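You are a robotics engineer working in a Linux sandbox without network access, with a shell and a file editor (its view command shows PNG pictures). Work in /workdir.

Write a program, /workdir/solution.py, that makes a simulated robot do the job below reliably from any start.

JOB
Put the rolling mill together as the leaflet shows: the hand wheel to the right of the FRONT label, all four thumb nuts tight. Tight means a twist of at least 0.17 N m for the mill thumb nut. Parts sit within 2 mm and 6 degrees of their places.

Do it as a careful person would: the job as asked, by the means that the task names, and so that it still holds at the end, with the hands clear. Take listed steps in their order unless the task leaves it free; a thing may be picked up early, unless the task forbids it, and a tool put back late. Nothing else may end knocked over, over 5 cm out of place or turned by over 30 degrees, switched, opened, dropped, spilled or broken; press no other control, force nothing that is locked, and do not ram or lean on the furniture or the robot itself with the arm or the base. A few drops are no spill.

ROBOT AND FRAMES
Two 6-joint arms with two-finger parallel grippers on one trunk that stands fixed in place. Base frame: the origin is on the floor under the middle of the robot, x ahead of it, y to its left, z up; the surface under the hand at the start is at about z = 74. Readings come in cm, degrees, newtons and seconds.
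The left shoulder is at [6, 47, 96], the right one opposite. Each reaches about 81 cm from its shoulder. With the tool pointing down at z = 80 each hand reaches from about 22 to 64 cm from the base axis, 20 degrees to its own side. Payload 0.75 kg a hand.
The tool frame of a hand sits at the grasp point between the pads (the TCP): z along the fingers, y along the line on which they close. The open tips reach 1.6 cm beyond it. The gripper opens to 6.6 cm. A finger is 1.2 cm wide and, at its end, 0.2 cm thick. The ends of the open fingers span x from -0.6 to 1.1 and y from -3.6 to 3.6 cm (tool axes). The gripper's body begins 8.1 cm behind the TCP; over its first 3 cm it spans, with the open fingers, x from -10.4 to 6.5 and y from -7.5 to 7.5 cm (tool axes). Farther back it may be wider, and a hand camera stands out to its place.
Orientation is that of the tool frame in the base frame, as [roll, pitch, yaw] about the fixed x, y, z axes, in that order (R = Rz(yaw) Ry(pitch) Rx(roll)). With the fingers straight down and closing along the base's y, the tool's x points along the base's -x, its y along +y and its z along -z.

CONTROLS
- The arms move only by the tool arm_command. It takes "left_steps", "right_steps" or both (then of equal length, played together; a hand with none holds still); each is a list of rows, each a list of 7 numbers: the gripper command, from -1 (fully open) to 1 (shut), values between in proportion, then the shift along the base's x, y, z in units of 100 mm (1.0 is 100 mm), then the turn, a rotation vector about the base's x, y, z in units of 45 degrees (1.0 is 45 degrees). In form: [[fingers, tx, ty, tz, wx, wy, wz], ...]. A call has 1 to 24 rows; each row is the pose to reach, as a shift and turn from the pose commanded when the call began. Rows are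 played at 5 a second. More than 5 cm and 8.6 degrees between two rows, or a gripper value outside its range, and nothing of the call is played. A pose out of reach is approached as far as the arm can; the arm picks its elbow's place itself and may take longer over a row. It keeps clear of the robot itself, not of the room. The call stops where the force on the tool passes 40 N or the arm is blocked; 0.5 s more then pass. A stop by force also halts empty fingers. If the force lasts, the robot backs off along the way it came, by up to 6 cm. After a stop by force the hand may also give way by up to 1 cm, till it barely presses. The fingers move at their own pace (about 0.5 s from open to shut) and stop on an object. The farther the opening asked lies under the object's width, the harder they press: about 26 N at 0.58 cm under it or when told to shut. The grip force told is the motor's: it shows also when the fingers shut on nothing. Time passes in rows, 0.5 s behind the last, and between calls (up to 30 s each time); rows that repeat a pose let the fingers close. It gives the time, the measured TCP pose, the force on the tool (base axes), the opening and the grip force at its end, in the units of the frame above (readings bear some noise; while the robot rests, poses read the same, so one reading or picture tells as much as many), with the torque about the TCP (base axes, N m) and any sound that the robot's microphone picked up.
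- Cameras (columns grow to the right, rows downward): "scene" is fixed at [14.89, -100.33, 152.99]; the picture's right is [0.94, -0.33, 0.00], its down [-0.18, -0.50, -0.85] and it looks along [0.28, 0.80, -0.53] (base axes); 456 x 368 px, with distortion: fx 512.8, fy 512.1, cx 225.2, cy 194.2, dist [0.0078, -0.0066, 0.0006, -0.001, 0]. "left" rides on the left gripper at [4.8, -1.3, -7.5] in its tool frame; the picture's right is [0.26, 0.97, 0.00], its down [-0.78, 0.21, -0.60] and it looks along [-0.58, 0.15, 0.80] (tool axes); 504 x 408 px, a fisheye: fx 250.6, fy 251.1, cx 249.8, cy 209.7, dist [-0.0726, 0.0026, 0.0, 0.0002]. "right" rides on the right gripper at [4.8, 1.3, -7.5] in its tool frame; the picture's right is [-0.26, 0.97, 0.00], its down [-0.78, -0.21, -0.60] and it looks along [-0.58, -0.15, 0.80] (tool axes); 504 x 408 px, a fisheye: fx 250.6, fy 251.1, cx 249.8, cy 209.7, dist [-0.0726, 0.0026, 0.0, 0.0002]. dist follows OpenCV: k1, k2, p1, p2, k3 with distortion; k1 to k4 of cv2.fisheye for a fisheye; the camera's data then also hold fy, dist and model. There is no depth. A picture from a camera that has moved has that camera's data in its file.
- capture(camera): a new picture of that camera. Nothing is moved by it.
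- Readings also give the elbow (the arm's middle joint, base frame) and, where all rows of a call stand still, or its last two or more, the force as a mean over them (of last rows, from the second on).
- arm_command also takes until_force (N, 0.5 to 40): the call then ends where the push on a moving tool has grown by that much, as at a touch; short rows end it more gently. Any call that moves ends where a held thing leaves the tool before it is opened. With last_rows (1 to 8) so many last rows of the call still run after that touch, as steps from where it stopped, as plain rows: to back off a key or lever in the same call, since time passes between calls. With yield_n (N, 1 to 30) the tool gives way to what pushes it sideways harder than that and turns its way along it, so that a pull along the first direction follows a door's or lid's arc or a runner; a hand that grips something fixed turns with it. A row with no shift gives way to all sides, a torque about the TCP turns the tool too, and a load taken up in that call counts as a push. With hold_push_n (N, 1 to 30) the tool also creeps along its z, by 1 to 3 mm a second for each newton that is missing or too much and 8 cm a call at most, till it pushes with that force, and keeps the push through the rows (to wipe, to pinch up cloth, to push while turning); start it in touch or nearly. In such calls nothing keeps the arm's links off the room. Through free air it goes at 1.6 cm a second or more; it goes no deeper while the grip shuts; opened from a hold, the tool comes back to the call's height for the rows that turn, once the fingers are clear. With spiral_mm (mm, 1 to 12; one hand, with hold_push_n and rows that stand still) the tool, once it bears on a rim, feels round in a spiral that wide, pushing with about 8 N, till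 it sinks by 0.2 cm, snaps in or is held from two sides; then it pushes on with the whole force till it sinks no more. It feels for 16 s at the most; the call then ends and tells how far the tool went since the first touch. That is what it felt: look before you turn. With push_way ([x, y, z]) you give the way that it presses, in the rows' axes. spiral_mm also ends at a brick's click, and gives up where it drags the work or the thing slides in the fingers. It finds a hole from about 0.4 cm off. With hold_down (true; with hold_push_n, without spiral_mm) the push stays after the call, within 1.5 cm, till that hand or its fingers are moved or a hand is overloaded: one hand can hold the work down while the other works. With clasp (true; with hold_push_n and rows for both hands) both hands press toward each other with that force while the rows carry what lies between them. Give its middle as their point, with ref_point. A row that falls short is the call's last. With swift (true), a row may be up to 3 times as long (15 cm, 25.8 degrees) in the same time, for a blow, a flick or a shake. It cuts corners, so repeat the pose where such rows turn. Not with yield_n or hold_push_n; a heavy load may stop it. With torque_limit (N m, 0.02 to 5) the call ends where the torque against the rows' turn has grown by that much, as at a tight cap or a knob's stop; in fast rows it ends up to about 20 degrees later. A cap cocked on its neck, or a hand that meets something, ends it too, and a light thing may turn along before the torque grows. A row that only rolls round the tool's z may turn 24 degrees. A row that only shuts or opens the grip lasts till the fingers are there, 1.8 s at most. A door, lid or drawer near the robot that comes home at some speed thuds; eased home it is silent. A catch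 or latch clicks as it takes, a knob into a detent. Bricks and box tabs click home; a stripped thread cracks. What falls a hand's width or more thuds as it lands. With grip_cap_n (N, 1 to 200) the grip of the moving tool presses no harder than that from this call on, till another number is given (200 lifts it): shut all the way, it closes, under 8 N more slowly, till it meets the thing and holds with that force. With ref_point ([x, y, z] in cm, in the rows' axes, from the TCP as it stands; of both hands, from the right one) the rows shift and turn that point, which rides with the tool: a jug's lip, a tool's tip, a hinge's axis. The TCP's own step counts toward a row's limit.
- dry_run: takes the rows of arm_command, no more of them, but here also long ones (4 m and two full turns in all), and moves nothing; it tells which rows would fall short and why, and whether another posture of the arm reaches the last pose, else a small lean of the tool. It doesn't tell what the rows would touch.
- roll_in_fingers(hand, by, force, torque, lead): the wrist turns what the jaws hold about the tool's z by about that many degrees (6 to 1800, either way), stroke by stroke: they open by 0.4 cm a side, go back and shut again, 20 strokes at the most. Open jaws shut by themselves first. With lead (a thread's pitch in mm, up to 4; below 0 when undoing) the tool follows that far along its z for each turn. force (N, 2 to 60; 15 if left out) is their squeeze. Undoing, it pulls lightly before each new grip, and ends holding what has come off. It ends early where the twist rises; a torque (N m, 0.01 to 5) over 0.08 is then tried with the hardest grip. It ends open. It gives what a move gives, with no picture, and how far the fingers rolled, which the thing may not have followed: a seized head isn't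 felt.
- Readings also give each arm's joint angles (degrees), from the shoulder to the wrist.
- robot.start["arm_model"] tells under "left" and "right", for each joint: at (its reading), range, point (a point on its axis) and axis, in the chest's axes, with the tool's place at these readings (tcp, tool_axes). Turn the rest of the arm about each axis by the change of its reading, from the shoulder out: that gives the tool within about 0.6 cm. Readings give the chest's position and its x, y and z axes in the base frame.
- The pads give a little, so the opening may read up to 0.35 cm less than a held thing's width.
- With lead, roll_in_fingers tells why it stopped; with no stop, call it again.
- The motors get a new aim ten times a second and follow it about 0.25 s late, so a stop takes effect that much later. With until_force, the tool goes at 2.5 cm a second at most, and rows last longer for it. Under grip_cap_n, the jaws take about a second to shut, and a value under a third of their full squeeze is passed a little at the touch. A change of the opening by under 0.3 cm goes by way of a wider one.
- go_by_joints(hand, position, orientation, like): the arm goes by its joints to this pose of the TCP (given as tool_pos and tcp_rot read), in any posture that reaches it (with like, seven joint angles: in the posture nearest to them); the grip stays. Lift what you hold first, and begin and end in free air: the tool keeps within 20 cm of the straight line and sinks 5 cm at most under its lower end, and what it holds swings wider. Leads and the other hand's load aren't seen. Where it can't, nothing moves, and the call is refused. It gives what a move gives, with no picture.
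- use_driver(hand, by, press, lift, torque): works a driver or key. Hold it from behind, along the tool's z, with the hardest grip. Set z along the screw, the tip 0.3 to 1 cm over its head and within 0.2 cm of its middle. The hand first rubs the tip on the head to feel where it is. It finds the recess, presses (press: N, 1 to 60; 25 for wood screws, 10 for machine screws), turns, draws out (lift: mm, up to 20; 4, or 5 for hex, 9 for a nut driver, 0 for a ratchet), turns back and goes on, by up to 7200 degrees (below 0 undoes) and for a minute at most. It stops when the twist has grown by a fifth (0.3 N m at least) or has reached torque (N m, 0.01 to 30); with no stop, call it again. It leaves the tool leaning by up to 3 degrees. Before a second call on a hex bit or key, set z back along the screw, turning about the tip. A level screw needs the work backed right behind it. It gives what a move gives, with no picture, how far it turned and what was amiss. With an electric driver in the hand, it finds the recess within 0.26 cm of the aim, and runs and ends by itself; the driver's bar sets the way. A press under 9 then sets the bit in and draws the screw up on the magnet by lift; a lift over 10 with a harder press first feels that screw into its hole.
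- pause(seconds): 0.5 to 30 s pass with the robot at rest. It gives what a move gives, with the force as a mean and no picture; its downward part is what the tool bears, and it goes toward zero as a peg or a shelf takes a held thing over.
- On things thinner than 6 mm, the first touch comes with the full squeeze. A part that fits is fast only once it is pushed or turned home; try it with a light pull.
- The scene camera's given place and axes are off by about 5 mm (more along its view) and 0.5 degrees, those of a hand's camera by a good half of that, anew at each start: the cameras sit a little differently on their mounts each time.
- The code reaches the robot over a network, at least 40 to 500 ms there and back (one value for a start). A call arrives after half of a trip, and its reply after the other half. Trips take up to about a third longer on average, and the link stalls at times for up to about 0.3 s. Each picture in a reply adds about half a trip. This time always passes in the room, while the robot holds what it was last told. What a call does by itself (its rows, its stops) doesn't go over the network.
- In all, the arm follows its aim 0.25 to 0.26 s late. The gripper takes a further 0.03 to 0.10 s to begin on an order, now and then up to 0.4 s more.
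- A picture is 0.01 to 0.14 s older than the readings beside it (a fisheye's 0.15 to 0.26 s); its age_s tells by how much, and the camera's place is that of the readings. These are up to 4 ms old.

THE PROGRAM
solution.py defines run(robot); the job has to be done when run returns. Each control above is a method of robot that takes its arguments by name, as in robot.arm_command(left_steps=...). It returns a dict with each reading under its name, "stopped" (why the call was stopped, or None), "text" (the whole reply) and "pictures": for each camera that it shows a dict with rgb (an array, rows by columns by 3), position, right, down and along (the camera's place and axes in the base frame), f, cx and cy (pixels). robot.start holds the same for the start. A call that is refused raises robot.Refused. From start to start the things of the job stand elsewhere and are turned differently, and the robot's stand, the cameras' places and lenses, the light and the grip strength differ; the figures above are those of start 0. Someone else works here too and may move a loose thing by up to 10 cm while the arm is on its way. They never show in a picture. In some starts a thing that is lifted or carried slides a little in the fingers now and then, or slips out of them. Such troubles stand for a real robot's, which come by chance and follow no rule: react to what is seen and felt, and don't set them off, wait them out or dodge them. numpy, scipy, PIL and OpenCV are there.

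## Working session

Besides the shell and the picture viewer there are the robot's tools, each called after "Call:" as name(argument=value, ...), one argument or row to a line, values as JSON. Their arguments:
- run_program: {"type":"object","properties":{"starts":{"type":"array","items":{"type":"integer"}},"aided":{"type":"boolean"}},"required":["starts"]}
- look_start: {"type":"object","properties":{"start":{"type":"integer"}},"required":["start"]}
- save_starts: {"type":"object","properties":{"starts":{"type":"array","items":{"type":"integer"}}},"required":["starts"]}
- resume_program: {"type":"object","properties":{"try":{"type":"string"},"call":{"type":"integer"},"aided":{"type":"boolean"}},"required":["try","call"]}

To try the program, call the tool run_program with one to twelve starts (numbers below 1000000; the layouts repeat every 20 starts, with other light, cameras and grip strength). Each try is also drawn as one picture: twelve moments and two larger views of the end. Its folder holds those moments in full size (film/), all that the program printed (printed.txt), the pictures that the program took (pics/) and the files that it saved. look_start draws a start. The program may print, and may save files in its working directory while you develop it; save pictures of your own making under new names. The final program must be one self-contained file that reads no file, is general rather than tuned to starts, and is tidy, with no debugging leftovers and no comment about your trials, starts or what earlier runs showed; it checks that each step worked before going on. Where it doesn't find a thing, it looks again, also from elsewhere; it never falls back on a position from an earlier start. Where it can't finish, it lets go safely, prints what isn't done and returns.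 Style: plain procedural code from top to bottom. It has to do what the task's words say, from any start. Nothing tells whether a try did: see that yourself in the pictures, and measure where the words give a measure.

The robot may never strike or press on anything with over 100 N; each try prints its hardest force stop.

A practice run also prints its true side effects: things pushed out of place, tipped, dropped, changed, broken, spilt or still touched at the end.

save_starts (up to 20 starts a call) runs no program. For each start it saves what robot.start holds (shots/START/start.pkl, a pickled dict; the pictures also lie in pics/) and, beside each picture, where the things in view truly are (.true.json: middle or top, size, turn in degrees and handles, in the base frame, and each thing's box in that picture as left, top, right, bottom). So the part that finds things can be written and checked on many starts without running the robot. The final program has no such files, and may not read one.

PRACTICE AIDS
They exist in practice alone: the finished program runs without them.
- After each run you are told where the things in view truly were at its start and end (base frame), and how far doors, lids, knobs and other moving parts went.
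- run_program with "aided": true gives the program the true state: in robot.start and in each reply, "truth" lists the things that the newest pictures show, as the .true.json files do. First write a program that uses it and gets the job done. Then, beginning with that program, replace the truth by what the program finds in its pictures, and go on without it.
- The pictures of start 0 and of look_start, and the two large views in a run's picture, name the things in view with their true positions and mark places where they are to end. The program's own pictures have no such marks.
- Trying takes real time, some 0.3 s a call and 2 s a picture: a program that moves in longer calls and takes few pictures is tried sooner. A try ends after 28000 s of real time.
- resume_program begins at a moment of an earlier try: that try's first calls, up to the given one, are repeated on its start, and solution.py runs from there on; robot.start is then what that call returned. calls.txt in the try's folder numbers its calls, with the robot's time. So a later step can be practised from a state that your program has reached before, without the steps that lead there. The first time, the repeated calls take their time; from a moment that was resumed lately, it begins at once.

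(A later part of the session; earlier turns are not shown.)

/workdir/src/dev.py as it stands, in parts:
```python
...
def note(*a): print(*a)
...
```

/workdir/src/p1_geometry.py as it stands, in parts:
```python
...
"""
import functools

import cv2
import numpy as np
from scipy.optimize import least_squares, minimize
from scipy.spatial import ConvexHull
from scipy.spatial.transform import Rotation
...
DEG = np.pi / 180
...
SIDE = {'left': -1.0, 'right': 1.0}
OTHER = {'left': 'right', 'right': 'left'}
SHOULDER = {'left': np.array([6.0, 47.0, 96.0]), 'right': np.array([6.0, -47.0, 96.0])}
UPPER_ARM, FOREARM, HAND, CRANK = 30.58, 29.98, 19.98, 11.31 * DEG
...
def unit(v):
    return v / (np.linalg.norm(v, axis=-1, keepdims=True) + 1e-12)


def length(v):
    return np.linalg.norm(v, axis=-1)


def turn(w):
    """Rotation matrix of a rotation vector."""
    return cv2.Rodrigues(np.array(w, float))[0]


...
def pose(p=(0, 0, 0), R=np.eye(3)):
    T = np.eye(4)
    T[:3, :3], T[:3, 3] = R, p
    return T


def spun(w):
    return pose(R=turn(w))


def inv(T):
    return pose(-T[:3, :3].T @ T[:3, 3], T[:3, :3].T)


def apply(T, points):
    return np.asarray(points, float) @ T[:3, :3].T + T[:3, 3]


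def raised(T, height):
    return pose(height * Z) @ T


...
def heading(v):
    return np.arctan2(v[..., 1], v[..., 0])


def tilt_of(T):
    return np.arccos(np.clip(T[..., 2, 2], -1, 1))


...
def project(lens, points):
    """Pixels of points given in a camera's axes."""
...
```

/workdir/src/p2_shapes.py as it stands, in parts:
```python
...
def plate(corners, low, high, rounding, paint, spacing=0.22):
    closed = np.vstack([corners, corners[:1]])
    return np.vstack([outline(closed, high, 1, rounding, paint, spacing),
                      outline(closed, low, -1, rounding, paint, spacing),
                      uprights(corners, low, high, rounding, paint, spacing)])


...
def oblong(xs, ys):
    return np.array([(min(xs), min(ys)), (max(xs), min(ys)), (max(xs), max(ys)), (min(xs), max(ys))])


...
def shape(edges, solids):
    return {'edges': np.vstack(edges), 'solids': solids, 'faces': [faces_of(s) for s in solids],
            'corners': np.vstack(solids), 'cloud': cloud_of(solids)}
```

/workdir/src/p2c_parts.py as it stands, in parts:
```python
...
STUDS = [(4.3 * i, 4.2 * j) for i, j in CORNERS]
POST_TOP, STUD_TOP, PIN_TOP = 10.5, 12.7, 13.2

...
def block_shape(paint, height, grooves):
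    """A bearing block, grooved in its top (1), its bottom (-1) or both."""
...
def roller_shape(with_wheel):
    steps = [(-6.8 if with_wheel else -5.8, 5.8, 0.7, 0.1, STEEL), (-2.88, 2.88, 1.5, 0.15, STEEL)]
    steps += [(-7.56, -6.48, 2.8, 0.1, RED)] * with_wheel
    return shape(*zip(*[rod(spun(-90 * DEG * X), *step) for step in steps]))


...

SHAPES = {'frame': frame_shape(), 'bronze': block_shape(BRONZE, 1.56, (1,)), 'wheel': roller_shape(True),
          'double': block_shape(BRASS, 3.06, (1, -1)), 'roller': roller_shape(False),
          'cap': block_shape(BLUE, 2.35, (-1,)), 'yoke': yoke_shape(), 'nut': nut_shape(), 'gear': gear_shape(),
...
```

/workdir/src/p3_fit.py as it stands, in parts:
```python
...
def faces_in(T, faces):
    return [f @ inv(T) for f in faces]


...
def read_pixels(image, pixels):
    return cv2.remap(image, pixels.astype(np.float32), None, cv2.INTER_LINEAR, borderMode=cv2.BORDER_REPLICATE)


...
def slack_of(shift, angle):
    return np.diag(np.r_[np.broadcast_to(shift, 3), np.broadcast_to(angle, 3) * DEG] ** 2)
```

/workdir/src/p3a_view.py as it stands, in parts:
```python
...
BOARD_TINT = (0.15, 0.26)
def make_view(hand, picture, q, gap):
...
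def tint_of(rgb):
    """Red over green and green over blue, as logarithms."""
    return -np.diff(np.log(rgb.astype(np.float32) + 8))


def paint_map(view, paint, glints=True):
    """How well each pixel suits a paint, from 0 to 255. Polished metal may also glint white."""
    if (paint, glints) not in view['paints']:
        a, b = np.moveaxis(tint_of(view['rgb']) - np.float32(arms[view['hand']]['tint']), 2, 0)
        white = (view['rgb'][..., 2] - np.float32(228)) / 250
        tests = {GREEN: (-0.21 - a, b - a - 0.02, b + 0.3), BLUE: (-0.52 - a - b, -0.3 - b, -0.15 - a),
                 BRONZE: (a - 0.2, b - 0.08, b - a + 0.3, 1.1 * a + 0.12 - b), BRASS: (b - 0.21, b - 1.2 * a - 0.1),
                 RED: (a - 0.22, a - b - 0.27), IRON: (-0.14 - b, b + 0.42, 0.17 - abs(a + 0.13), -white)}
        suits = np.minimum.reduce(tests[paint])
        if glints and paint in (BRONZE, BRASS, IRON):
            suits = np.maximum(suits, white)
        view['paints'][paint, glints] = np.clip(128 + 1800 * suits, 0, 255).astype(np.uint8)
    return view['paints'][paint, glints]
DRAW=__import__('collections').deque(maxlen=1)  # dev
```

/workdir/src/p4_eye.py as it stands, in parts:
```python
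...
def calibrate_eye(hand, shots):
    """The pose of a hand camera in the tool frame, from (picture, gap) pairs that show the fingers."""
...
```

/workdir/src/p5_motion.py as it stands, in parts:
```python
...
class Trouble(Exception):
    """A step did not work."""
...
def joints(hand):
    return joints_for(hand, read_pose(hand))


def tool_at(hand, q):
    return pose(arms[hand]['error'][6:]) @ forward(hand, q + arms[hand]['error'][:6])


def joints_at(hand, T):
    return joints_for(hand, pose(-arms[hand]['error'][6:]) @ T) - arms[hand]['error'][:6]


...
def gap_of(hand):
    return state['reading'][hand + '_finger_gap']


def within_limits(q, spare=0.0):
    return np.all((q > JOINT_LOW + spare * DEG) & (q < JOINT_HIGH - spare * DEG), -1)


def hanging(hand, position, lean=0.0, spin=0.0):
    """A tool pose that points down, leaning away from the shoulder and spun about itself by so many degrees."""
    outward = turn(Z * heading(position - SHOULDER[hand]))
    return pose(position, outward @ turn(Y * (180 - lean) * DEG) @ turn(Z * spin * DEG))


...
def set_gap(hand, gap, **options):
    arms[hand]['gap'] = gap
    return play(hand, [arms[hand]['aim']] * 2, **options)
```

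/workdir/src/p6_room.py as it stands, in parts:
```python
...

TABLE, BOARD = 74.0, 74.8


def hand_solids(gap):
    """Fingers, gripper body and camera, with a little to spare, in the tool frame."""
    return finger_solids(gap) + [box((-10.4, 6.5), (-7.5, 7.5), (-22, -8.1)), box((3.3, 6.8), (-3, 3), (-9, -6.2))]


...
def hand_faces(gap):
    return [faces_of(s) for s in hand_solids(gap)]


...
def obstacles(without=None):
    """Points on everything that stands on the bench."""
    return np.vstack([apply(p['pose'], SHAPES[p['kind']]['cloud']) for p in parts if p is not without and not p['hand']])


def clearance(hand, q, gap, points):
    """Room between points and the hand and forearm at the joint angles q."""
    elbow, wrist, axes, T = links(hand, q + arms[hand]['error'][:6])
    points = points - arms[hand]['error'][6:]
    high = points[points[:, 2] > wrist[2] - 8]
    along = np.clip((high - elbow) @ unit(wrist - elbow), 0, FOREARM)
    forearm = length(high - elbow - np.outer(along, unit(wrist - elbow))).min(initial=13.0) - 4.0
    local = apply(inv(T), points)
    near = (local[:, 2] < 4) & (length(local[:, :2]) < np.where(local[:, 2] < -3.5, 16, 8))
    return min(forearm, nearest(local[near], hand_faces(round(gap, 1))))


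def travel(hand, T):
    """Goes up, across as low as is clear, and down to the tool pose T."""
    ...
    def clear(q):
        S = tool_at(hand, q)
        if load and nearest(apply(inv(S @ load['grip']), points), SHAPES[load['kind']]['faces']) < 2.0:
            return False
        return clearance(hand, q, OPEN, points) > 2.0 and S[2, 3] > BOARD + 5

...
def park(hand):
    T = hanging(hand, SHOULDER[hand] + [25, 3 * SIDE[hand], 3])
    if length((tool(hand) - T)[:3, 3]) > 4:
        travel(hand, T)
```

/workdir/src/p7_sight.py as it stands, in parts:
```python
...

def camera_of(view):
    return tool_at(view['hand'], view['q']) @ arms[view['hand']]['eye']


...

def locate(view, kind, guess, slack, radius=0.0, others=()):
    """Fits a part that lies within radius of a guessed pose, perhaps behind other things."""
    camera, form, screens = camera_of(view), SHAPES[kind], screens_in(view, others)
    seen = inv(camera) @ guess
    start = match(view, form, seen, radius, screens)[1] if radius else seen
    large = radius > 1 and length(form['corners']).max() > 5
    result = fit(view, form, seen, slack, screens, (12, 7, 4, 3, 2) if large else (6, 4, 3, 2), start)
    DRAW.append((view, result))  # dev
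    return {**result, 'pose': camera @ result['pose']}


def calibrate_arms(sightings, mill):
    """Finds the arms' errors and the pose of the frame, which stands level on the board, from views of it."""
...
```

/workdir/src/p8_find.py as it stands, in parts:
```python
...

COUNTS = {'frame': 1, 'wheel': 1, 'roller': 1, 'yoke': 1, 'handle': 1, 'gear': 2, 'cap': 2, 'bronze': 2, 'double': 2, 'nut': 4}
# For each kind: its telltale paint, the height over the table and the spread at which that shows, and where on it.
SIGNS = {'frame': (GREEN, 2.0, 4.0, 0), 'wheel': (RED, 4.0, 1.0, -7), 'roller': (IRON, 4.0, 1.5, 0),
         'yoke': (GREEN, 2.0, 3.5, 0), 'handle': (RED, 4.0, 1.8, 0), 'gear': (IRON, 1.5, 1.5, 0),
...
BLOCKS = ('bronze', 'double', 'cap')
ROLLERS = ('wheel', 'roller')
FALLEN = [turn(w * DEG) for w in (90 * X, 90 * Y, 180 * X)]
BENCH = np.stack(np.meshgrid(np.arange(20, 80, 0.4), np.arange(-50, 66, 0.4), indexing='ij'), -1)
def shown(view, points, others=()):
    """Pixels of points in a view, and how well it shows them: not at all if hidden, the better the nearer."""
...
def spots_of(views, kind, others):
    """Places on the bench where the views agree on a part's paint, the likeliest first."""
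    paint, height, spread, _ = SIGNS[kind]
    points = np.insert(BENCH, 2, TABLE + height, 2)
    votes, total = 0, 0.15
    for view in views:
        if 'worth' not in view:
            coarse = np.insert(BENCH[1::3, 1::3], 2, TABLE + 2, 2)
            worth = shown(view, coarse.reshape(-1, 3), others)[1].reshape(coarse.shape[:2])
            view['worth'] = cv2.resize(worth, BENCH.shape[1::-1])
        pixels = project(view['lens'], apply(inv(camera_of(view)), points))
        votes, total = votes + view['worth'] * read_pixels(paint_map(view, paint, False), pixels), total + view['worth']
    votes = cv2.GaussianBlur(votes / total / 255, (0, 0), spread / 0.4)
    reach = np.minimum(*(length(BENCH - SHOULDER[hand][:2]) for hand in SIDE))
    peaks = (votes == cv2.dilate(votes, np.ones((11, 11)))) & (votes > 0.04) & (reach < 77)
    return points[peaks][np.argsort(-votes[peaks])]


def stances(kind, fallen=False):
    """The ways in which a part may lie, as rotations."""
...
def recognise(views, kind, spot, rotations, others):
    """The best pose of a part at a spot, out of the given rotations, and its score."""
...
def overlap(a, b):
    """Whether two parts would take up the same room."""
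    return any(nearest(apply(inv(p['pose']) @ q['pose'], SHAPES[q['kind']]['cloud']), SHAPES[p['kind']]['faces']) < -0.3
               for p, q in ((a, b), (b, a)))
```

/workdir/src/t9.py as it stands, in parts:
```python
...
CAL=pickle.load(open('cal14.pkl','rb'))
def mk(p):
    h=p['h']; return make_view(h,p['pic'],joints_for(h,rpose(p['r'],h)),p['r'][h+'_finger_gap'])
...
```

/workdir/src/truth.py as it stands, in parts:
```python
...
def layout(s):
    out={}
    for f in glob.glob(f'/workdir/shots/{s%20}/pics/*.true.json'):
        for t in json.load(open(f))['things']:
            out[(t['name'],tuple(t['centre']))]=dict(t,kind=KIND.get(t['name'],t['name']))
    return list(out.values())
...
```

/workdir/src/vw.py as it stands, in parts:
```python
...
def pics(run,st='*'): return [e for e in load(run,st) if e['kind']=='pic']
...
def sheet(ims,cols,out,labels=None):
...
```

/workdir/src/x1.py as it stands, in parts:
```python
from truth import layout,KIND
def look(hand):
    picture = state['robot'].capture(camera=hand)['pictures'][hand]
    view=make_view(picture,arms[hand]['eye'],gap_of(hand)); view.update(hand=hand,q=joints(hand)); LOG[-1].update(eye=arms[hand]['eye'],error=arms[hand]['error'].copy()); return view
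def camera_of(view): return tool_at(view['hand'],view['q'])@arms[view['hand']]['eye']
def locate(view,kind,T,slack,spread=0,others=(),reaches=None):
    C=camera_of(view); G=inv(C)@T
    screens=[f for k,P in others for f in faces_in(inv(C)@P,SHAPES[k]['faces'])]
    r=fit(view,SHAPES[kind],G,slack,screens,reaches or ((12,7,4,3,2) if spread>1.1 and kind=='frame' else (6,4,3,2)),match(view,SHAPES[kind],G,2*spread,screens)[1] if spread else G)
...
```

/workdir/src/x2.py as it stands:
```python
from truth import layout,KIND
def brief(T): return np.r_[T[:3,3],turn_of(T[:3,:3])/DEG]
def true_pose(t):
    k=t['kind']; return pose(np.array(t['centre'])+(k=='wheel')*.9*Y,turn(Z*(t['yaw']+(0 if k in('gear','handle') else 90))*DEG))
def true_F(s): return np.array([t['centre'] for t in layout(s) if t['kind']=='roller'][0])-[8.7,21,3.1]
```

View /workdir/v/a.png

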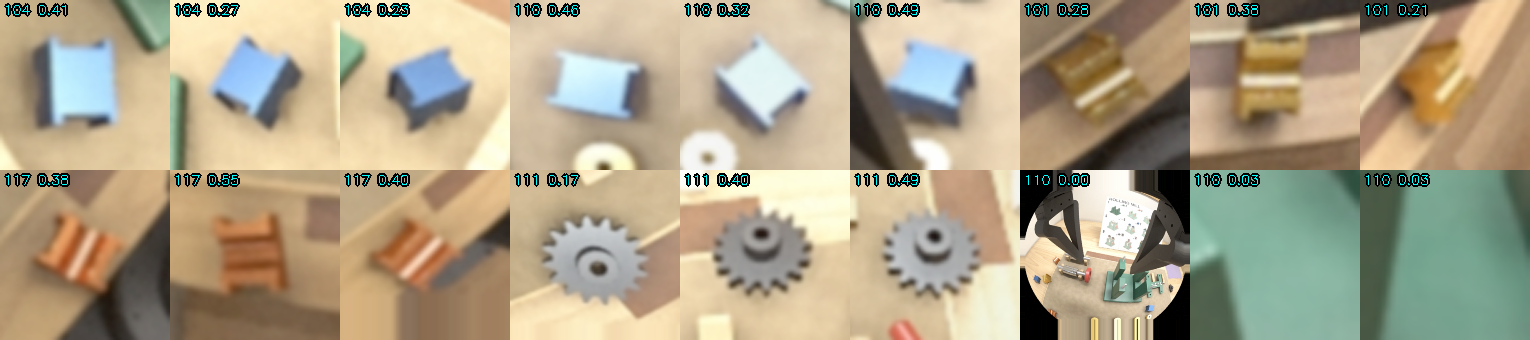

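```bash
cd /workdir/src && python - <<'E'
s=open('p3a_view.py').read()
a=s.index('def paint_map'); b=s.index('DRAW=')
s=s[:a]+'''def paint_map(view, paint, glints=True):
    """How well each pixel suits a paint, from 0 to 255. With glints, the paint may also look white or dull."""
    if (paint, glints) not in view['paints']:
        a, b = np.moveaxis(tint_of(view['rgb']) - np.float32(arms[view['hand']]['tint']), 2, 0)
        blue = view['rgb'][..., 2].astype(np.float32)
        around = cv2.resize(cv2.medianBlur(view['rgb'][::4, ::4, 2].copy(), 31), blue.shape[::-1])
        white = np.minimum(blue - 215, blue - around - 30) / 250
        tests = {GREEN: (-0.21 - a, b - a - 0.02, b + 0.3),
                 BLUE: (-0.27 - a - b, -0.14 - b) if glints else (-0.52 - a - b, -0.3 - b, -0.15 - a),
                 BRONZE: (a - 0.2, b - 0.08, b - a + 0.3, 1.1 * a + 0.12 - b),
                 BRASS: (b - 0.21, b - 1.2 * a - 0.1),
                 RED: (a - 0.22, a - b - 0.27),
                 IRON: (-0.14 - b, b + 0.42, 0.17 - abs(a + 0.13), (225 - view['rgb'][..., 1].astype(np.float32)) / 250),
                 STEEL: (0.2 - 0.3 * blue / (around + np.float32(1)), 0.18 - abs(a), 0.35 - abs(b))}
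        suits = np.minimum.reduce(tests[paint])
        if glints and paint in (BRONZE, BRASS, IRON):
            suits = np.maximum(suits, white)
        view['paints'][paint, glints] = np.clip(128 + 1800 * suits, 0, 255).astype(np.uint8)
    return view['paints'][paint, glints]
'''+s[b:]
open('p3a_view.py','w').write(s)

s=open('p2c_parts.py').read()
s=s.replace('''SHAPES = {''','''def board_shape():
    """The rests for the rollers and the yoke, which stand on the board around the frame's own place."""
    rests = [box((-1.0, 11.2), (y - 0.8, y + 0.8), (0, 3.3)) for y in (16.7, 25.5)]
    rests += [box((2.5, 8.5), (y - 0.8, y + 0.8), (0, 1.0)) for y in (-15.7, -24.2)]
    return shape([plate(oblong(*BOARD_SPAN), TABLE - BOARD, 0, 0.02, ANY, 2.0)], rests)


SHAPES = {'board': board_shape(), ''').replace("POST_TOP, STUD_TOP, PIN_TOP = 10.5, 12.7, 13.2","POST_TOP, STUD_TOP = 10.5, 12.7\nTABLE, BOARD = 74.0, 74.8\nBOARD_SPAN = np.array([(-19.3, 12.8), (-30.0, 30.0)])")
s=s.replace("""'bronze': block_shape(BRONZE, 1.56, (1,)), 'wheel': roller_shape(True),
          'double'""","""'bronze': block_shape(BRONZE, 1.56, (1,)),
          'wheel': roller_shape(True), 'double'""")
open('p2c_parts.py','w').write(s)
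s=open('p6_room.py').read().replace("TABLE, BOARD = 74.0, 74.8\n\n\n","")
s=s.replace('''def clearance(''','''def inside_board(points):
    """How far points lie inside the edge of the board, seen from above."""
    flat = apply(inv(state['home']), points)[..., :2]
    return np.minimum(flat - BOARD_SPAN[:, 0], BOARD_SPAN[:, 1] - flat).min(-1)


def floor_under(points):
    return np.where(inside_board(points) > -0.4, BOARD, TABLE)


def clearance(''')
s=s.replace("    return np.vstack([apply(p['pose'], SHAPES[p['kind']]['cloud']) for p in parts if p is not without and not p['hand']])",
"    standing = [part for part in parts if part is not without and not part['hand']]\n    return np.vstack([np.zeros((0, 3))] + [apply(part['pose'], SHAPES[part['kind']]['cloud']) for part in standing])")
open('p6_room.py','w').write(s)

s=open('p7_sight.py').read()
s=s.replace('''def camera_of(''','''def look(hand):
    view = make_view(hand, state['robot'].capture(camera=hand)['pictures'][hand], joints(hand), gap_of(hand))
    arms[hand]['lens'] = view['lens']
    return view


def camera_of(''')
s=s.replace('''def locate(''','''def neighbours(point, without=None):
    """The things that may stand in the way of a view of a point."""
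    return [part for part in parts if part is not without and part['kind'] != 'board'
            and length(part['pose'][:2, 3] - point[:2]) < (9 if part['seat'] is None else 25)]


def locate(''')
open('p7_sight.py','w').write(s)

s=open('p8_find.py').read()
s=s.replace("COUNTS = {'frame': 1, 'wheel': 1, 'roller': 1, 'yoke': 1, 'handle': 1, 'gear': 2, 'cap': 2, 'bronze': 2, 'double': 2, 'nut': 4}",
"COUNTS = {'wheel': 1, 'yoke': 1, 'handle': 1, 'gear': 2, 'cap': 2, 'bronze': 2, 'nut': 4, 'double': 2, 'roller': 1}")
s=s.replace("'roller': (IRON, 4.0, 1.5, 0)","'roller': (STEEL, 4.0, 2.0, 0)")
s=s.replace('''    votes = cv2.GaussianBlur(votes / total / 255, (0, 0), spread / 0.4)
''','''    votes = votes / total / 255
    for other in others:
        corners = (apply(other['pose'], 1.1 * SHAPES[other['kind']]['corners'])[:, :2] - BENCH[0, 0]) / 0.4
        cv2.fillConvexPoly(votes, cv2.convexHull(corners[:, ::-1].round().astype(np.int32)), 0)
    votes = cv2.GaussianBlur(votes, (0, 0), spread / 0.4)
''').replace("worth = shown(view, coarse.reshape(-1, 3), others)[1]","worth = shown(view, coarse.reshape(-1, 3), others[:1])[1]")
s+='''

def new_part(kind, T, seat=None):
    return {'kind': kind, 'pose': T, 'seat': seat, 'hand': None}


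def forget(part):
    parts[:] = [other for other in parts if other is not part]


def identify(views, kind, spot):
    """The score and pose of a part at a spot, upright or fallen over."""
    others = neighbours(spot)
    score, T = recognise(views, kind, spot, stances(kind), others)
    if kind in BLOCKS and score < 0.55 or kind in ('nut', 'gear') and score < 0.3 and state['dropped']:
        fallen_score, fallen = recognise(views, kind, spot, stances(kind, True), others)
        if fallen_score > score + 0.04:
            return fallen_score - 0.04, fallen
    return score, T


def look_at(point, height, views=()):
    """Takes a view of a point from about that height, and from another side than the given views."""
    points, others, choices = obstacles(), neighbours(point), []
    around = point + 0.25 * height * np.array([X, -X, Y, -Y]) + 2 * Z
    hand = min(SIDE, key=lambda h: length(point - SHOULDER[h]))
    fingers = faces_in(inv(arms[hand]['eye']), hand_faces(OPEN)[:4])
    inward = unit((SHOULDER[hand] - point) * [1, 1, 0])
    for back, rise, lean, spin in itertools.product((0, 7, 14), (0, 5, 10), (0, 20, 35), (-100, -50, 0, 50, 100)):
        T = hanging(hand, point + back * inward + (height + rise) * Z, lean, spin)
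        view = {**arms[hand], 'hand': hand, 'q': joints_at(hand, T), 'fingers': fingers}
        if within_limits(view['q']) and clearance(hand, view['q'], OPEN, points) > 2.0:
            apart = min([length((camera_of(view) - camera_of(other))[:3, 3]) for other in views] + [8])
            choices.append(((0.01 + shown(view, around, others)[1].min()) * (1 + apart) ** 2, T))
    if not choices:
        raise Trouble('there is no place to look from')
    park(OTHER[hand])
    arms[hand]['gap'] = OPEN
    travel(hand, max(choices, key=lambda choice: choice[0])[1])
    return look(hand)


def missing(kind):
    return COUNTS[kind] - sum(part['kind'] == kind for part in parts)


def find_parts(views, closer):
    """Adds the missing parts that the views show. With closer, doubtful spots get a closer look."""
    for kind in filter(missing, COUNTS):
        known = [part for part in parts if part['kind'] != 'board']
        spots = [spot for spot in spots_of(views, kind, known) if inside_board(spot) > -22]
        for spot in spots[:missing(kind) + (1 if closer else 4)]:
            if not missing(kind):
                break
            close = [look_at(spot, 7)] if closer else []
            score, T = identify(close + [look_at(spot, 7, close)] if closer else views, kind, spot)
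            note('  find', kind, closer, round(score, 2), brief(T))  # dev
            part = new_part(kind, T)
            if score > (0.3 if closer else 0.36) and not any(overlap(part, other) for other in neighbours(spot)):
                parts.append(part)


def find_frame(views):
    """Finds the frame, and with its help the errors of the arms and the tint of each camera."""
    tries = [recognise([view], 'frame', spot, stances('frame'), ()) for spot in spots_of(views, 'frame', [])[:2]
             for view in sorted(views, key=lambda v: -np.count_nonzero(shown(v, SHAPES['frame']['cloud'] + spot)[1]))[:3]]
    score, T = max(tries, key=lambda t: t[0], default=(0, None))
    if score < 0.3:
        raise Trouble('the frame was not found')
    mill, sightings = pose((*T[:2, 3], BOARD), turn(Z * heading(T[:, 0]))), []
    for view in sorted(views, key=lambda v: -shown(v, apply(mill, SHAPES['frame']['cloud']))[1].sum()):
        found = locate(view, 'frame', mill, slack_of(1.5, 4), 2.4)
        if found['score'] > 0.35 and found['count'] > 40:
            seen = inv(tool_at(view['hand'], view['q'])) @ found['pose']
            sightings.append((view['hand'], view['q'], seen, found['slack']))
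            mill = calibrate_arms(sightings, mill)
    note('frame', round(score, 2), len(sightings), round(state['residual'], 2), brief(mill))  # dev
    if any(sum(sighting[0] == hand for sighting in sightings) < 3 for hand in SIDE):
        raise Trouble('the frame was not seen well enough')
    return mill


def colours_at(views, points, others):
    """The colours that the views show at points."""
    pairs = [shown(view, points, others) for view in views]
    return np.vstack([read_pixels(view['rgb'], pixels[None])[0][worth > 0] for view, (pixels, worth) in zip(views, pairs)])


def label_side(views, mill):
    """The frame's pose, turned so that the white FRONT label is at its front."""
    def whiteness(T):
        label = apply(T, [(-6.35, y, 0.55) for y in np.linspace(-2, 2, 15)])
        return np.mean(np.r_[colours_at(views, label, [new_part('frame', T)])[:, 0], 0])

    note('label', whiteness(mill), whiteness(mill @ spun(np.pi * Z)))  # dev
    return max(mill, mill @ spun(np.pi * Z), key=whiteness)


# Tool position, lean and spin of the left hand for the views of the bench. The right hand mirrors them.
ROUND = (((36, 43, 96), -5, 0), ((51, 42, 96), 0, 50), ((59, 27, 97), 15, 70), ((46, 27, 95), -8, 20),
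         ((49, 13, 96), 12, -30), ((52, 9, 95), 25, 120), ((40, 8, 95), 0, 0), ((32, 14, 95), -10, -40),
         ((33, 28, 95), -12, 30))


def look_round(extra_spin=0):
    views = []
    for hand, side in SIDE.items():
        park(OTHER[hand])
        arms[hand]['gap'] = OPEN
        for position, lean, spin in ROUND:
            travel(hand, hanging(hand, np.array(position) * [1, -side, 1], lean, -side * (spin + extra_spin)))
            views.append(look(hand))
    return views


def survey():
    """Calibrates cameras and arms, and finds the frame and the loose parts."""
    parts.clear()
    for hand in SIDE:
        park(hand)
        shots = []
        for gap in (1.3, 3.3, OPEN):
            set_gap(hand, gap)
            shots.append((state['robot'].capture(camera=hand)['pictures'][hand], gap_of(hand)))
        arms[hand].update(eye=calibrate_eye(hand, shots), error=np.zeros(9))
    views = look_round(-15 * state['troubles'] % 45)
    state['home'] = label_side(views, find_frame(views))
    parts.extend([new_part('frame', state['home'], pose()), new_part('board', state['home'])])
    bare = apply(state['home'], [(x, y, 0) for x in np.arange(-17, 12, 1.5) for y in (-14, -12, -10, 10, 12)])
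    for hand in SIDE:
        colours = colours_at([view for view in views if view['hand'] == hand], bare, parts[:1])
        unclipped = colours[:, 0] <= max(240, np.percentile(colours[:, 0], 15))
        arms[hand]['tint'] = np.median(tint_of(colours[unclipped]), 0)
    for view in views:
        view['paints'].clear()
        del view['worth']
    find_parts(views, False)
    find_parts(views, True)


def search(kind, near):
    """Looks for a part that is not where it was: first around that place, then all over the bench."""
    views = []
    for height in (12, 17) if near is not None else ():
        views.append(look_at(np.r_[near[:2], BOARD], height, views))
        find_parts(views, False)
        if not missing(kind):
            return
    views = look_round(-20)
    find_parts(views, False)
    find_parts(views, True)
    if missing(kind):
        raise Trouble(f'a {kind} was not found')
'''
open('p8_find.py','w').write(s)
s=open('p1_geometry.py').read().replace("import functools\n","import functools\nimport itertools\n")
open('p1_geometry.py','w').write(s)
E
cat > t12.py <<'E'
from t9 import *
import dev
dev.brief=brief
for s in eval(sys.argv[1]):
    P=pics(14,s); N=[]; dev.note=lambda *a:N.append(a); t0=time.time()
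    for h in SIDE: arms[h]=dict(eye=CAL[s]['arms'][h]['eye'],error=np.zeros(9),tint=BOARD_TINT)
    state.update(troubles=0,dropped=False); parts.clear()
    views=[mk(p) for p in P if p['tag']=='survey']
    import inspect,textwrap
    src=inspect.getsource(survey); exec(textwrap.dedent(src[src.index("    state['home'] ="):src.index("    find_parts(views, True)")]))
    M=state['home']; bad=[]
    for p in parts[2:]:
        d=min(length((M@pose(-true_F(s))@true_pose(t)-p['pose'])[:3,3]) for t in layout(s) if t['kind']==p['kind'])
        if d>.6: bad.append((p['kind'],round(d,1)))
    print(s,N[0][1:4],np.array(N[1][1:]).round(),brief(M)[[0,1,5]],'missing',[(k,max([a[3] for a in N if a[1]==k and a[3]<.365]+[0])) for k in COUNTS if missing(k)],bad,round(time.time()-t0),flush=True)
E
export OMP_NUM_THREADS=1 OPENBLAS_NUM_THREADS=1; time (python t12.py "STARTS[:6]" & python t12.py "STARTS[6:]" 2>/dev/null; wait) | sed 's/np.float64//g'
```

```text
110 ((0.63), 15, (0.64)) [108. 185.] [ 53.64   2.7  179.74] missing [('gear', (0.35))] [('wheel', (42.2)), ('yoke', (32.0)), ('handle', (61.7)), ('cap', (31.1)), ('cap', (30.5)), ('bronze', (56.5)), ('bronze', (56.4)), ('nut', (27.5)), ('nut', (27.9)), ('nut', (28.4)), ('nut', (28.3)), ('double', (51.2)), ('double', (51.2)), ('roller', (45.5))] 15
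100 ((0.65), 16, (0.87)) [107. 181.] [ 53.59   2.53 179.71] missing [('gear', (0.28))] [('wheel', (42.2)), ('yoke', (48.7)), ('handle', (44.6)), ('gear', (43.1)), ('cap', (28.3)), ('cap', (38.5)), ('bronze', (61.8)), ('bronze', (61.8)), ('nut', (27.9)), ('nut', (28.2)), ('nut', (28.5)), ('nut', (28.8)), ('double', (57.4)), ('double', (59.5)), ('roller', (45.5))] 16
101 ((0.67), 15, (0.98)) [105. 187.] [  54.15    3.23 -179.93] missing [('double', (0.35))] [('wheel', (42.2)), ('yoke', (45.6)), ('handle', (72.8)), ('gear', (26.5)), ('gear', (26.7)), ('cap', (40.6)), ('cap', (47.1)), ('bronze', (37.3)), ('bronze', (37.3)), ('nut', (28.2)), ('nut', (27.9)), ('nut', (28.1)), ('nut', (29.5)), ('roller', (45.7))] 14
111 ((0.71), 14, (1.13)) [123. 142.] [ 48.51   2.51 179.73] missing [('gear', (0.29)), ('roller', (0.29))] [('wheel', (42.2)), ('yoke', (62.5)), ('handle', (59.2)), ('cap', (56.3)), ('cap', (57.7)), ('bronze', (46.2)), ('bronze', (40.3)), ('nut', (25.6)), ('nut', (27.6)), ('nut', (26.3)), ('nut', (25.4)), ('double', (42.2)), ('double', (12.0))] 17
103 ((0.67), 16, (0.87)) [129. 172.] [ 54.07   2.86 179.98] missing [] [('wheel', (42.2)), ('yoke', (37.2)), ('handle', (52.7)), ('gear', (52.9)), ('gear', (57.9)), ('cap', (13.4)), ('cap', (13.4)), ('bronze', (54.5)), ('bronze', (36.6)), ('nut', (28.7)), ('nut', (28.8)), ('nut', (30.0)), ('nut', (29.9)), ('double', (57.9)), ('double', (64.3)), ('roller', (45.3))] 15
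134 ((0.63), 16, (0.82)) [ 97. 165.] [ 54.32   2.78 179.8 ] missing [('gear', (0.33))] [('wheel', (42.2)), ('yoke', (41.6)), ('handle', (66.6)), ('gear', (45.8)), ('cap', (46.1)), ('cap', (62.8)), ('bronze', (30.2)), ('bronze', (30.3)), ('nut', (27.0)), ('nut', (26.3)), ('nut', (26.0)), ('nut', (26.1)), ('double', (18.8)), ('double', (18.7)), ('roller', (45.5))] 16
104 ((0.7), 12, (0.93)) [101. 141.] [ 49.21   7.69 179.59] missing [('cap', (0.35)), ('roller', (0.34))] [('wheel', (42.2)), ('yoke', (61.1)), ('handle', (59.2)), ('gear', (42.0)), ('gear', (39.5)), ('cap', (24.3)), ('bronze', (49.8)), ('bronze', (49.8)), ('nut', (28.3)), ('nut', (28.0)), ('nut', (28.3)), ('nut', (28.5)), ('double', (51.8)), ('double', (51.7))] 12
117 ((0.67), 13, (0.92)) [115. 137.] [ 49.19   2.74 179.83] missing [('wheel', (0.34)), ('roller', (0.28))] [('yoke', (41.6)), ('handle', (67.8)), ('gear', (50.7)), ('gear', (44.9)), ('cap', (27.7)), ('cap', (27.8)), ('bronze', (35.0)), ('bronze', (26.8)), ('nut', (29.4)), ('nut', (29.0)), ('nut', (29.6)), ('nut', (28.9)), ('double', (19.1)), ('double', (18.9))] 12
118 ((0.69), 13, (0.73)) [108. 148.] [  48.24    3.08 -179.75] missing [] [('wheel', (42.3)), ('yoke', (36.0)), ('handle', (63.1)), ('gear', (60.2)), ('gear', (65.3)), ('cap', (41.1)), ('cap', (27.5)), ('bronze', (43.5)), ('bronze', (49.9)), ('nut', (29.7)), ('nut', (29.3)), ('nut', (28.1)), ('nut', (29.3)), ('double', (57.8)), ('double', (61.3)), ('roller', (45.5))] 10
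107 ((0.65), 15, (0.71)) [ 88. 138.] [  54.37    3.11 -179.77] missing [('roller', (0.27))] [('wheel', (42.1)), ('yoke', (58.1)), ('handle', (64.9)), ('gear', (30.2)), ('gear', (42.4)), ('cap', (73.6)), ('cap', (73.6)), ('bronze', (21.6)), ('bronze', (27.9)), ('nut', (26.6)), ('nut', (26.0)), ('nut', (26.1)), ('nut', (26.2)), ('double', (28.6)), ('double', (28.6))] 13
109 ((0.61), 15, (0.8)) [117. 147.] [  53.91    3.92 -179.2 ] missing [] [('wheel', (42.1)), ('yoke', (41.5)), ('handle', (62.0)), ('gear', (44.7)), ('gear', (57.0)), ('cap', (77.2)), ('cap', (77.3)), ('bronze', (41.8)), ('bronze', (26.7)), ('nut', (27.7)), ('nut', (28.0)), ('nut', (25.0)), ('nut', (25.0)), ('double', (24.9)), ('double', (25.0)), ('roller', (45.5))] 9
122 ((0.64), 15, (0.71)) [95.  0.] [58.35  8.96  0.78] missing [('gear', (0.33)), ('roller', (0.35))] [] 12
real	1m24.266s
user	2m41.241s
sys	0m2.385s
```

```bash
cd /workdir/src && cat > t15.py <<'E'
from t9 import *
ims=[];lab=[]
for s in (100,111,122):
    arms.update(CAL[s]['arms']); M=CAL[s]['mill']; V=[mk(p) for p in pics(14,s) if p['tag']=='survey']
    for sg in (-1,1):
        c=apply(M,(6.3*sg,0,.6)); face=lambda v:unit(camera_of(v)[:3,3]-c)[0]*sg*(shown(v,c[None])[1][0]>0)
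        for v in sorted(V,key=face)[::-1][:3 if sg<0 else 1]:
            G=np.stack(np.broadcast_arrays(6.25*sg,np.arange(8,-8,-.045)[None],np.arange(2.2,-1,-.045)[:,None]),-1)
            ims.append(read_pixels(v['rgb'],project(v['lens'],apply(inv(camera_of(v))@M,G)))); lab.append('%.2f'%face(v))
sheet(ims,4,'a.png',lab)
E
python t15.py
```

```text
(no output)
```

View /workdir/v/a.png

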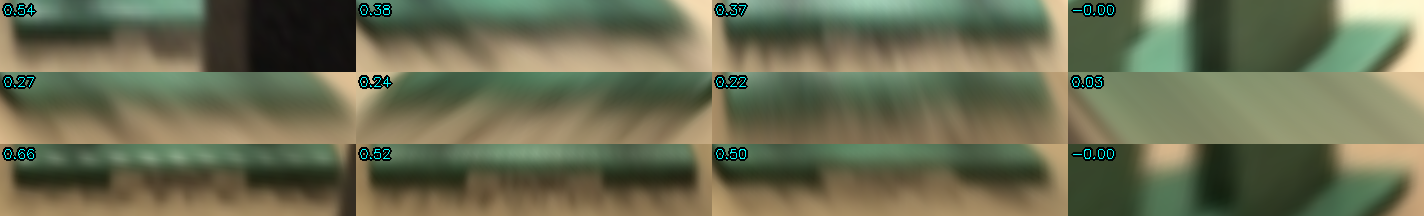

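```bash
cd /workdir/src && python - <<'E'
s=open('p8_find.py').read()
a=s.index('def label_side'); b=s.index('# Tool position, lean')
s=s[:a]+'''def label_side(mill):
    """The frame's pose with the FRONT label, which is lighter than the paint beside it, at its front."""
    mill = mill if mill[0, 0] > 0 else mill @ spun(np.pi * Z)
    hand = min(SIDE, key=lambda h: length(mill[:3, 3] - SHOULDER[h]))
    park(OTHER[hand])
    travel(hand, mill @ pose((-15, 0, 16), turn(160 * DEG * Y)))
    view = look(hand)
    label, beside = (colours_at([view], apply(mill, [(-6.3, s * y, 0.6) for y in np.linspace(*ys, 10) for s in (1, -1)]), ())
                     for ys in ((0.2, 2.6), (3.7, 6.5)))
    note('label', len(label), len(beside), label[:, 0].mean() / beside[:, 0].mean())  # dev
    bare = min(len(label), len(beside)) > 5 and label[:, 0].mean() < 1.15 * beside[:, 0].mean()
    return mill @ spun(np.pi * Z) if bare else mill


'''+s[b:]
s=s.replace("label_side(views, find_frame(views))","label_side(find_frame(views))").replace("(0.3 if closer else 0.36)","(0.28 if closer else 0.33)")
open('p8_find.py','w').write(s)
E
cat > p9_plan.py <<'E'


# ---------------------------------------------------------------- choosing grips
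# A grip is the pose of the tool in a part's own axes. Where no one grip suits both the place where a part lies
# and its seat, the part is set down on the way and gripped anew, by either hand.

PLAY = 1.5
REGRIP_COST = 4.0


def pinches(kind):
    """Where the fingertips may close on a part: point, closing direction, width, cost, and whether it will do to mount it."""
    def around(count):
        return [turn(Z * np.pi * k / count)[0] for k in range(count)]

    if kind in BLOCKS:
        solid = {'bronze': -0.25, 'double': 0.0, 'cap': 0.15}[kind] * Z
        square = [(solid, Y, 2.45, 0, True), (0.2 * Z, X, 3.35, 1, False)]
        return square + [(point, turn(25 * DEG * w) @ axis, width + 0.7, cost + 3, False)
                         for point, axis, width, cost, _ in square for w in np.vstack([np.eye(3), -np.eye(3)]) if not w @ axis]
    return {'wheel': [(-0.7 * Y, X, 3.0, 0, True)],
            'roller': [(0 * Y, X, 3.0, 0, True)],
            'yoke': [(-1.0 * Z, X, 3.0, 0, True)] + [(0.2 * Z, axis, 0.7, 5, False) for axis in around(6)],
            'nut': [(0.05 * Z, axis, 2.35, 0, True) for axis in around(8)],
            'gear': [(0.35 * Z, axis, 2.0, 0, True) for axis in around(8)],
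            'handle': [(-0.7 * Z, turn(a * DEG * Z) @ Y, 1.6, abs(a) / 10, not a) for a in (0, -20, 20)],
            'frame': [(np.array([-4.3, y, 5.0]), Y, 1.8, 0, True) for y in (4.2, -4.2)]}[kind]


@functools.cache
def grips_of(kind):
    """All grips on a part, with their widths, their costs and whether they will do to mount it."""
    rows = []
    for point, axis, width, cost, exact in pinches(kind):
        for closing, angle in itertools.product((axis, -axis), np.arange(0, 360, 5)):
            along = turn(closing * angle * DEG) @ unit(closing * closing[2] - Z)
            rows.append((pose(point, np.c_[np.cross(closing, along), closing, along]) @ pose(-TIPS), width, cost, exact))
    return [np.array(column) for column in zip(*rows)]


@functools.cache
def hand_corners():
    return np.vstack([hand_solids(3.5)[0][:4], hand_solids(3.5)[1][:4], *hand_solids(3.5)[4:]])


def reach_costs(hand, tools, easy_lean):
    """How awkward each of an array of tool poses is, leaving aside other things: infinitely so if out of reach."""
    costs = np.full(len(tools), np.inf)
    wrists = tools[:, :3, 3] - HAND * tools[:, :3, 2] - SHOULDER[hand]
    down = np.flatnonzero((tools[:, 2, 2] < -0.45) & (length(wrists) < 61.5))
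    if len(down):
        T = tools[down]
        q, above = joints_at(hand, T), joints_at(hand, raised(T, 4))
        corners = hand_corners() @ T[:, :3, :3].swapaxes(1, 2) + T[:, None, :3, 3]
        room = (corners[..., 2] - floor_under(corners)).min(1)
        cost = ((np.pi - tilt_of(T)) / (easy_lean * DEG)) ** 2 + 0.5 * (q[:, 5] / np.pi) ** 2 + 3 * np.maximum(0.35 - room, 0)
        cost += 1.5 * ~within_limits(q, np.array([5, 1, 8, 10, 8, 15]))
        costs[down] = np.where(within_limits(q) & within_limits(above, -3) & (room > 0), cost, np.inf)
    return costs


def crowding(hand, T, width, points):
    """What it costs that other things are near the open hand at T."""
    room = clearance(hand, joints_at(hand, T), width + PLAY, points)
    return 4 * max(0.6 - room, 0) if room > 0.1 else np.inf


def footprint(kind, T):
    return apply(T, SHAPES[kind]['cloud'])[:, :2]


def rests_for(part, rotations):
    """Free places on the board, or on the bench beside it, where a part can be set down."""
    corners = SHAPES[part['kind']]['corners']
    radius = length(corners[:, :2]).max()
    spots = apply(state['home'], [(x, y, 0) for x in np.arange(radius - 18.3, 10, 1.5) for y in np.arange(-28, 43, 1.5)])
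    room = cKDTree(np.vstack([obstacles(part)[:, :2], state['lane']])).query(spots[:, :2])[0] - radius
    costs = 0.6 * np.maximum(4 - room, 0) + 0.02 * (length(spots - part['pose'][:3, 3]) + length(spots - state['work'][:3, 3]))
    chosen = []
    for k in np.argsort(costs):
        if room[k] > 1.2 and abs(inside_board(spots[k])) > radius + 0.8 and all(length(spots[k] - spots[j]) > 4 for j in chosen):
            chosen.append(k)
    return [(pose((*spots[k, :2], floor_under(spots[k]) - (corners @ R[2]).min()), R), costs[k])
            for k in chosen[:40] for R in rotations]


def lyings(part):
    """The rotations in which to set a part down. One that has fallen over may need to lie on another side first."""
    sides = [np.eye(3)] + (FALLEN[:2] + [R.T for R in FALLEN] if tilt_of(part['pose']) > 50 * DEG else [])
    return [turn(Z * yaw * DEG) @ R for R in sides for yaw in np.arange(0, 360, 30)]


def plan(part, seats, aside=False):
    """The hand, the grip, its width and the pose to bring a part to next, and the seat if that pose is one of the seats.

    With aside, the part is only to be set down out of the frame's lane."""
    kind = part['kind']
    grips, widths, own, exact = grips_of(kind)
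    hands, count = list(SIDE), len(grips)
    points = obstacles(part)
    later = np.vstack([points, apply(state['work'], SHAPES['frame']['cloud'])]) if aside else points

    def costs_at(T, easy_lean):
        return np.concatenate([reach_costs(hand, T @ grips, easy_lean) + own / 2 for hand in hands]).astype(np.float32)

    def check(k):
        around = np.vstack([later if k else points, apply(places[k], SHAPES[kind]['cloud'])])
        for g in np.flatnonzero(costs[k] < np.inf):
            costs[k, g] += crowding(hands[g // count], places[k] @ grips[g % count], widths[g % count], around)
        checked.add(k)

    def cheapest():
        """The cost of the best chain of moves, its first grip and its first goal."""
        while True:
            choices, onward = [], np.where(np.isnan(extras), 0, np.inf).astype(np.float32)
            for _ in range(4):
                total = costs + onward[:, None]
                holding = total.min(0)
                choices.append((holding, total.argmin(0), (costs + holding).argmin(1)))
                onward = np.where(np.isnan(extras), np.inf, (costs + holding).min(1) + extras)
            totals = [(costs[0] + holding).min() for holding, _, _ in choices]
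            moves = int(np.argmin(totals[aside:])) + aside
            chain = [0]
            for _, goals, best_grips in choices[moves::-1]:
                chain.append(goals[best_grips[chain[-1]]])
            if totals[moves] == np.inf or checked.issuperset(chain):
                return totals[moves], choices[moves][2][0], chain[1]
            check(next(k for k in chain if k not in checked))

    places = [part['pose']] + [state['work'] @ seat for seat in seats]
    extras = np.float32([np.inf] + [np.nan] * len(seats))
    costs = np.array([costs_at(places[0], 35)] + [np.where(np.tile(exact, 2), costs_at(T, 10), np.inf) for T in places[1:]])
    checked = set(range(1, len(places))) if aside else set()
    cost, grip, goal = cheapest()
    if cost > REGRIP_COST + 1 + costs[0].min():
        rests = rests_for(part, lyings(part))
        places += [T for T, _ in rests]
        extras = np.float32(np.r_[extras, [REGRIP_COST + extra for _, extra in rests]])
        costs = np.vstack([costs] + [costs_at(T, 35) for T, _ in rests])
        cost, grip, goal = cheapest()
    note('plan', kind, brief(part['pose']), 'cost %.1f' % cost, hands[grip // count], 'seat' if goal <= len(seats) else brief(places[goal]), 'lean %.0f %.0f' % tuple(180 - tilt_of(places[k] @ grips[grip % count]) / DEG for k in (0, goal)), widths[grip % count], len(checked))  # dev
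    if cost == np.inf:
        raise Trouble(f'there is no way to grip the {kind}')
    seat = seats[goal - 1] if goal <= len(seats) else None
    return hands[grip // count], grips[grip % count], widths[grip % count], places[goal], seat


def lane_to(T):
    """The ground that the frame passes over on its way to T."""
    base = footprint('frame', parts[0]['pose'])[SHAPES['frame']['cloud'][:, 2] < 0.3]
    return np.vstack([base + share * (T - parts[0]['pose'])[:2, 3] for share in np.linspace(0, 1, 12)])


def work_place():
    """The nearest place on the board where a hand can come straight down on every stud of the frame."""
    fixed = cKDTree(np.vstack([footprint(p['kind'], p['pose']) for p in parts if p['kind'] in ('board', *ROLLERS)]))
    choices = []
    for x, y in itertools.product(np.arange(-14, 1), np.arange(-14, 15)):
        T = state['home'] @ pose((x, y, 0))
        studs = apply(T, np.insert(STUDS, 2, 0, 1))
        reach = min(length((studs - SHOULDER[hand])[:, :2]).max() for hand in SIDE)
        choices.append((5 * max(reach - 56.3, 0) + np.hypot(x, y), T))
    return next((T for _, T in sorted(choices, key=lambda c: c[0]) if fixed.query(lane_to(T))[0].min() > 1.8), state['home'])


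def spins(position, count, axis=Z):
    return [pose(position, turn(axis * 2 * np.pi * k / count)) for k in range(count)]


def flips(seats):
    return seats + [seat @ spun(np.pi * X) for seat in seats]


# The steps of the leaflet: the part, the poses in the mill that are all the same to it, and the height over them
# at which it first meets the mill. A nut's seat here is where its thread takes.
STEPS = ([('bronze', spins((0, y, 4.08), 2), 7.2) for y in (-4.2, 4.2)]
         + [('wheel', [seat for seat in spins((0, 0, 4.84), 72, Y) if seat[2, 2] > 0.6], 1.3)]
         + [('double', flips(spins((0, y, 6.4), 2)), 5.63) for y in (-4.2, 4.2)]
         + [('roller', [seat for seat in spins((0, 0, 7.92), 72, Y) if seat[2, 2] > 0.6], 1.3)]
         + [('cap', spins((0, y, 9.12), 2), 2.55) for y in (-4.2, 4.2)]
         + [('yoke', spins((0, 0, 11.85), 2), 2.2)]
         + [('nut', spins((*stud, 12.75), 16), 0.65) for stud in STUDS]
         + [('gear', [seat @ spun(Z * np.pi / 16) for seat in spins((0, y, 12.4), 16)], 1.75) for y in (-4.2, 4.2)]
         + [('handle', spins((0, 0, 13.8), 12), 1.75)])
E
sed -i 's/from scipy.spatial import ConvexHull$/from scipy.spatial import ConvexHull, cKDTree/' p1_geometry.py
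echo "p1_geometry p2_shapes p2c_parts p3a_view p3_fit p4_eye p5_motion p6_room p7_sight p8_find p9_plan x2" > order.txt
cat > t16.py <<'E'
# dry planning on true layouts
from t9 import *
import dev
dev.brief=brief
def guess_tilt(t,T):
    if t['kind'] in ROLLERS or t['tilt']<2: return T
    if t['tilt']>60: return T@spun(X*np.pi/2)
    p=T[:3,3]-state['home'][:3,3]; up=[X,-X,Y,-Y][np.argmin(abs(np.r_[p[0]+19.3,p[0]-12.8,p[1]+30,p[1]-30]))]
    return pose(T[:3,3],turn(np.cross(up,Z)*t['tilt']*DEG)@T[:3,:3])
for s in eval(sys.argv[1]):
    N=[]; dev.note=(lambda *a:N.append(a)) if len(sys.argv)<3 else (lambda *a:(N.append(a),print(*a))); t0=time.time()
    for h in SIDE: arms[h]=dict(error=np.zeros(9))
    state['home']=pose(true_F(s)); parts[:]=[new_part('frame',state['home'],pose()),new_part('board',state['home'])]+[new_part(t['kind'],guess_tilt(t,true_pose(t))) for t in layout(s) if t['kind']!='frame']
    state['work']=W=work_place(); state['lane']=lane_to(W); out=[]
    def go(p,seats,aside=False):
        try: h,G,w,T,seat=plan(p,seats,aside)
        except Trouble: out.append('FAIL-'+p['kind']); h,T,seat='x',W@seats[0],seats[0]
        out.append('%s%s%s(%s)'%(p['kind'][:2],h[0].upper(),'' if seat is None else '!',N[-1][3][5:] if seat is None else N[-1][6].split()[2])); p['pose'],p['seat']=T,seat
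    for p in parts[2:]:
        if p['kind'] not in ROLLERS and cKDTree(state['lane']).query(footprint(p['kind'],p['pose']))[0].min()<1.5: go(p,next(x[1] for x in STEPS if x[0]==p['kind']),True)
    out.append('|'); parts[0]['pose']=W
    for k,seats,_ in STEPS:
        p=min((p for p in parts if p['kind']==k and p['seat'] is None),key=lambda p:length((p['pose']-W)[:3,3]),default=None)
        for _ in range(5):
            if p and p['seat'] is None: go(p,seats)
    print(s,W[:2,3],len(out)-1,' '.join(o for o in out if '!' not in o or int(o[5:-1])>12 or 'L' not in o),round(time.time()-t0),flush=True)
E
export OMP_NUM_THREADS=1 OPENBLAS_NUM_THREADS=1; time python t16.py "[0,19]"
```

```text
0 [40. 10.] 26 caL(5.5) nuL(4.8) nuL(5.3) | brL(35.5) brL!(50) brL(35.2) brL!(50) FAIL-double doX!(0) FAIL-double doX!(0) roL!(15) FAIL-cap caX!(0) FAIL-cap caX!(0) yoR!(35) nuL!(15) nuR!(10) geR!(15) geR(11.6) geL!(15) 34
19 [48. 19.] 24 | brL(39.1) brL!(50) brL(37.0) brL!(50) FAIL-double doX!(0) FAIL-double doX!(0) FAIL-cap caX!(0) FAIL-cap caX!(0) FAIL-yoke yoX!(0) geL!(15) haR(4.8) 35
real	1m10.656s
user	1m10.413s
sys	0m0.184s
```

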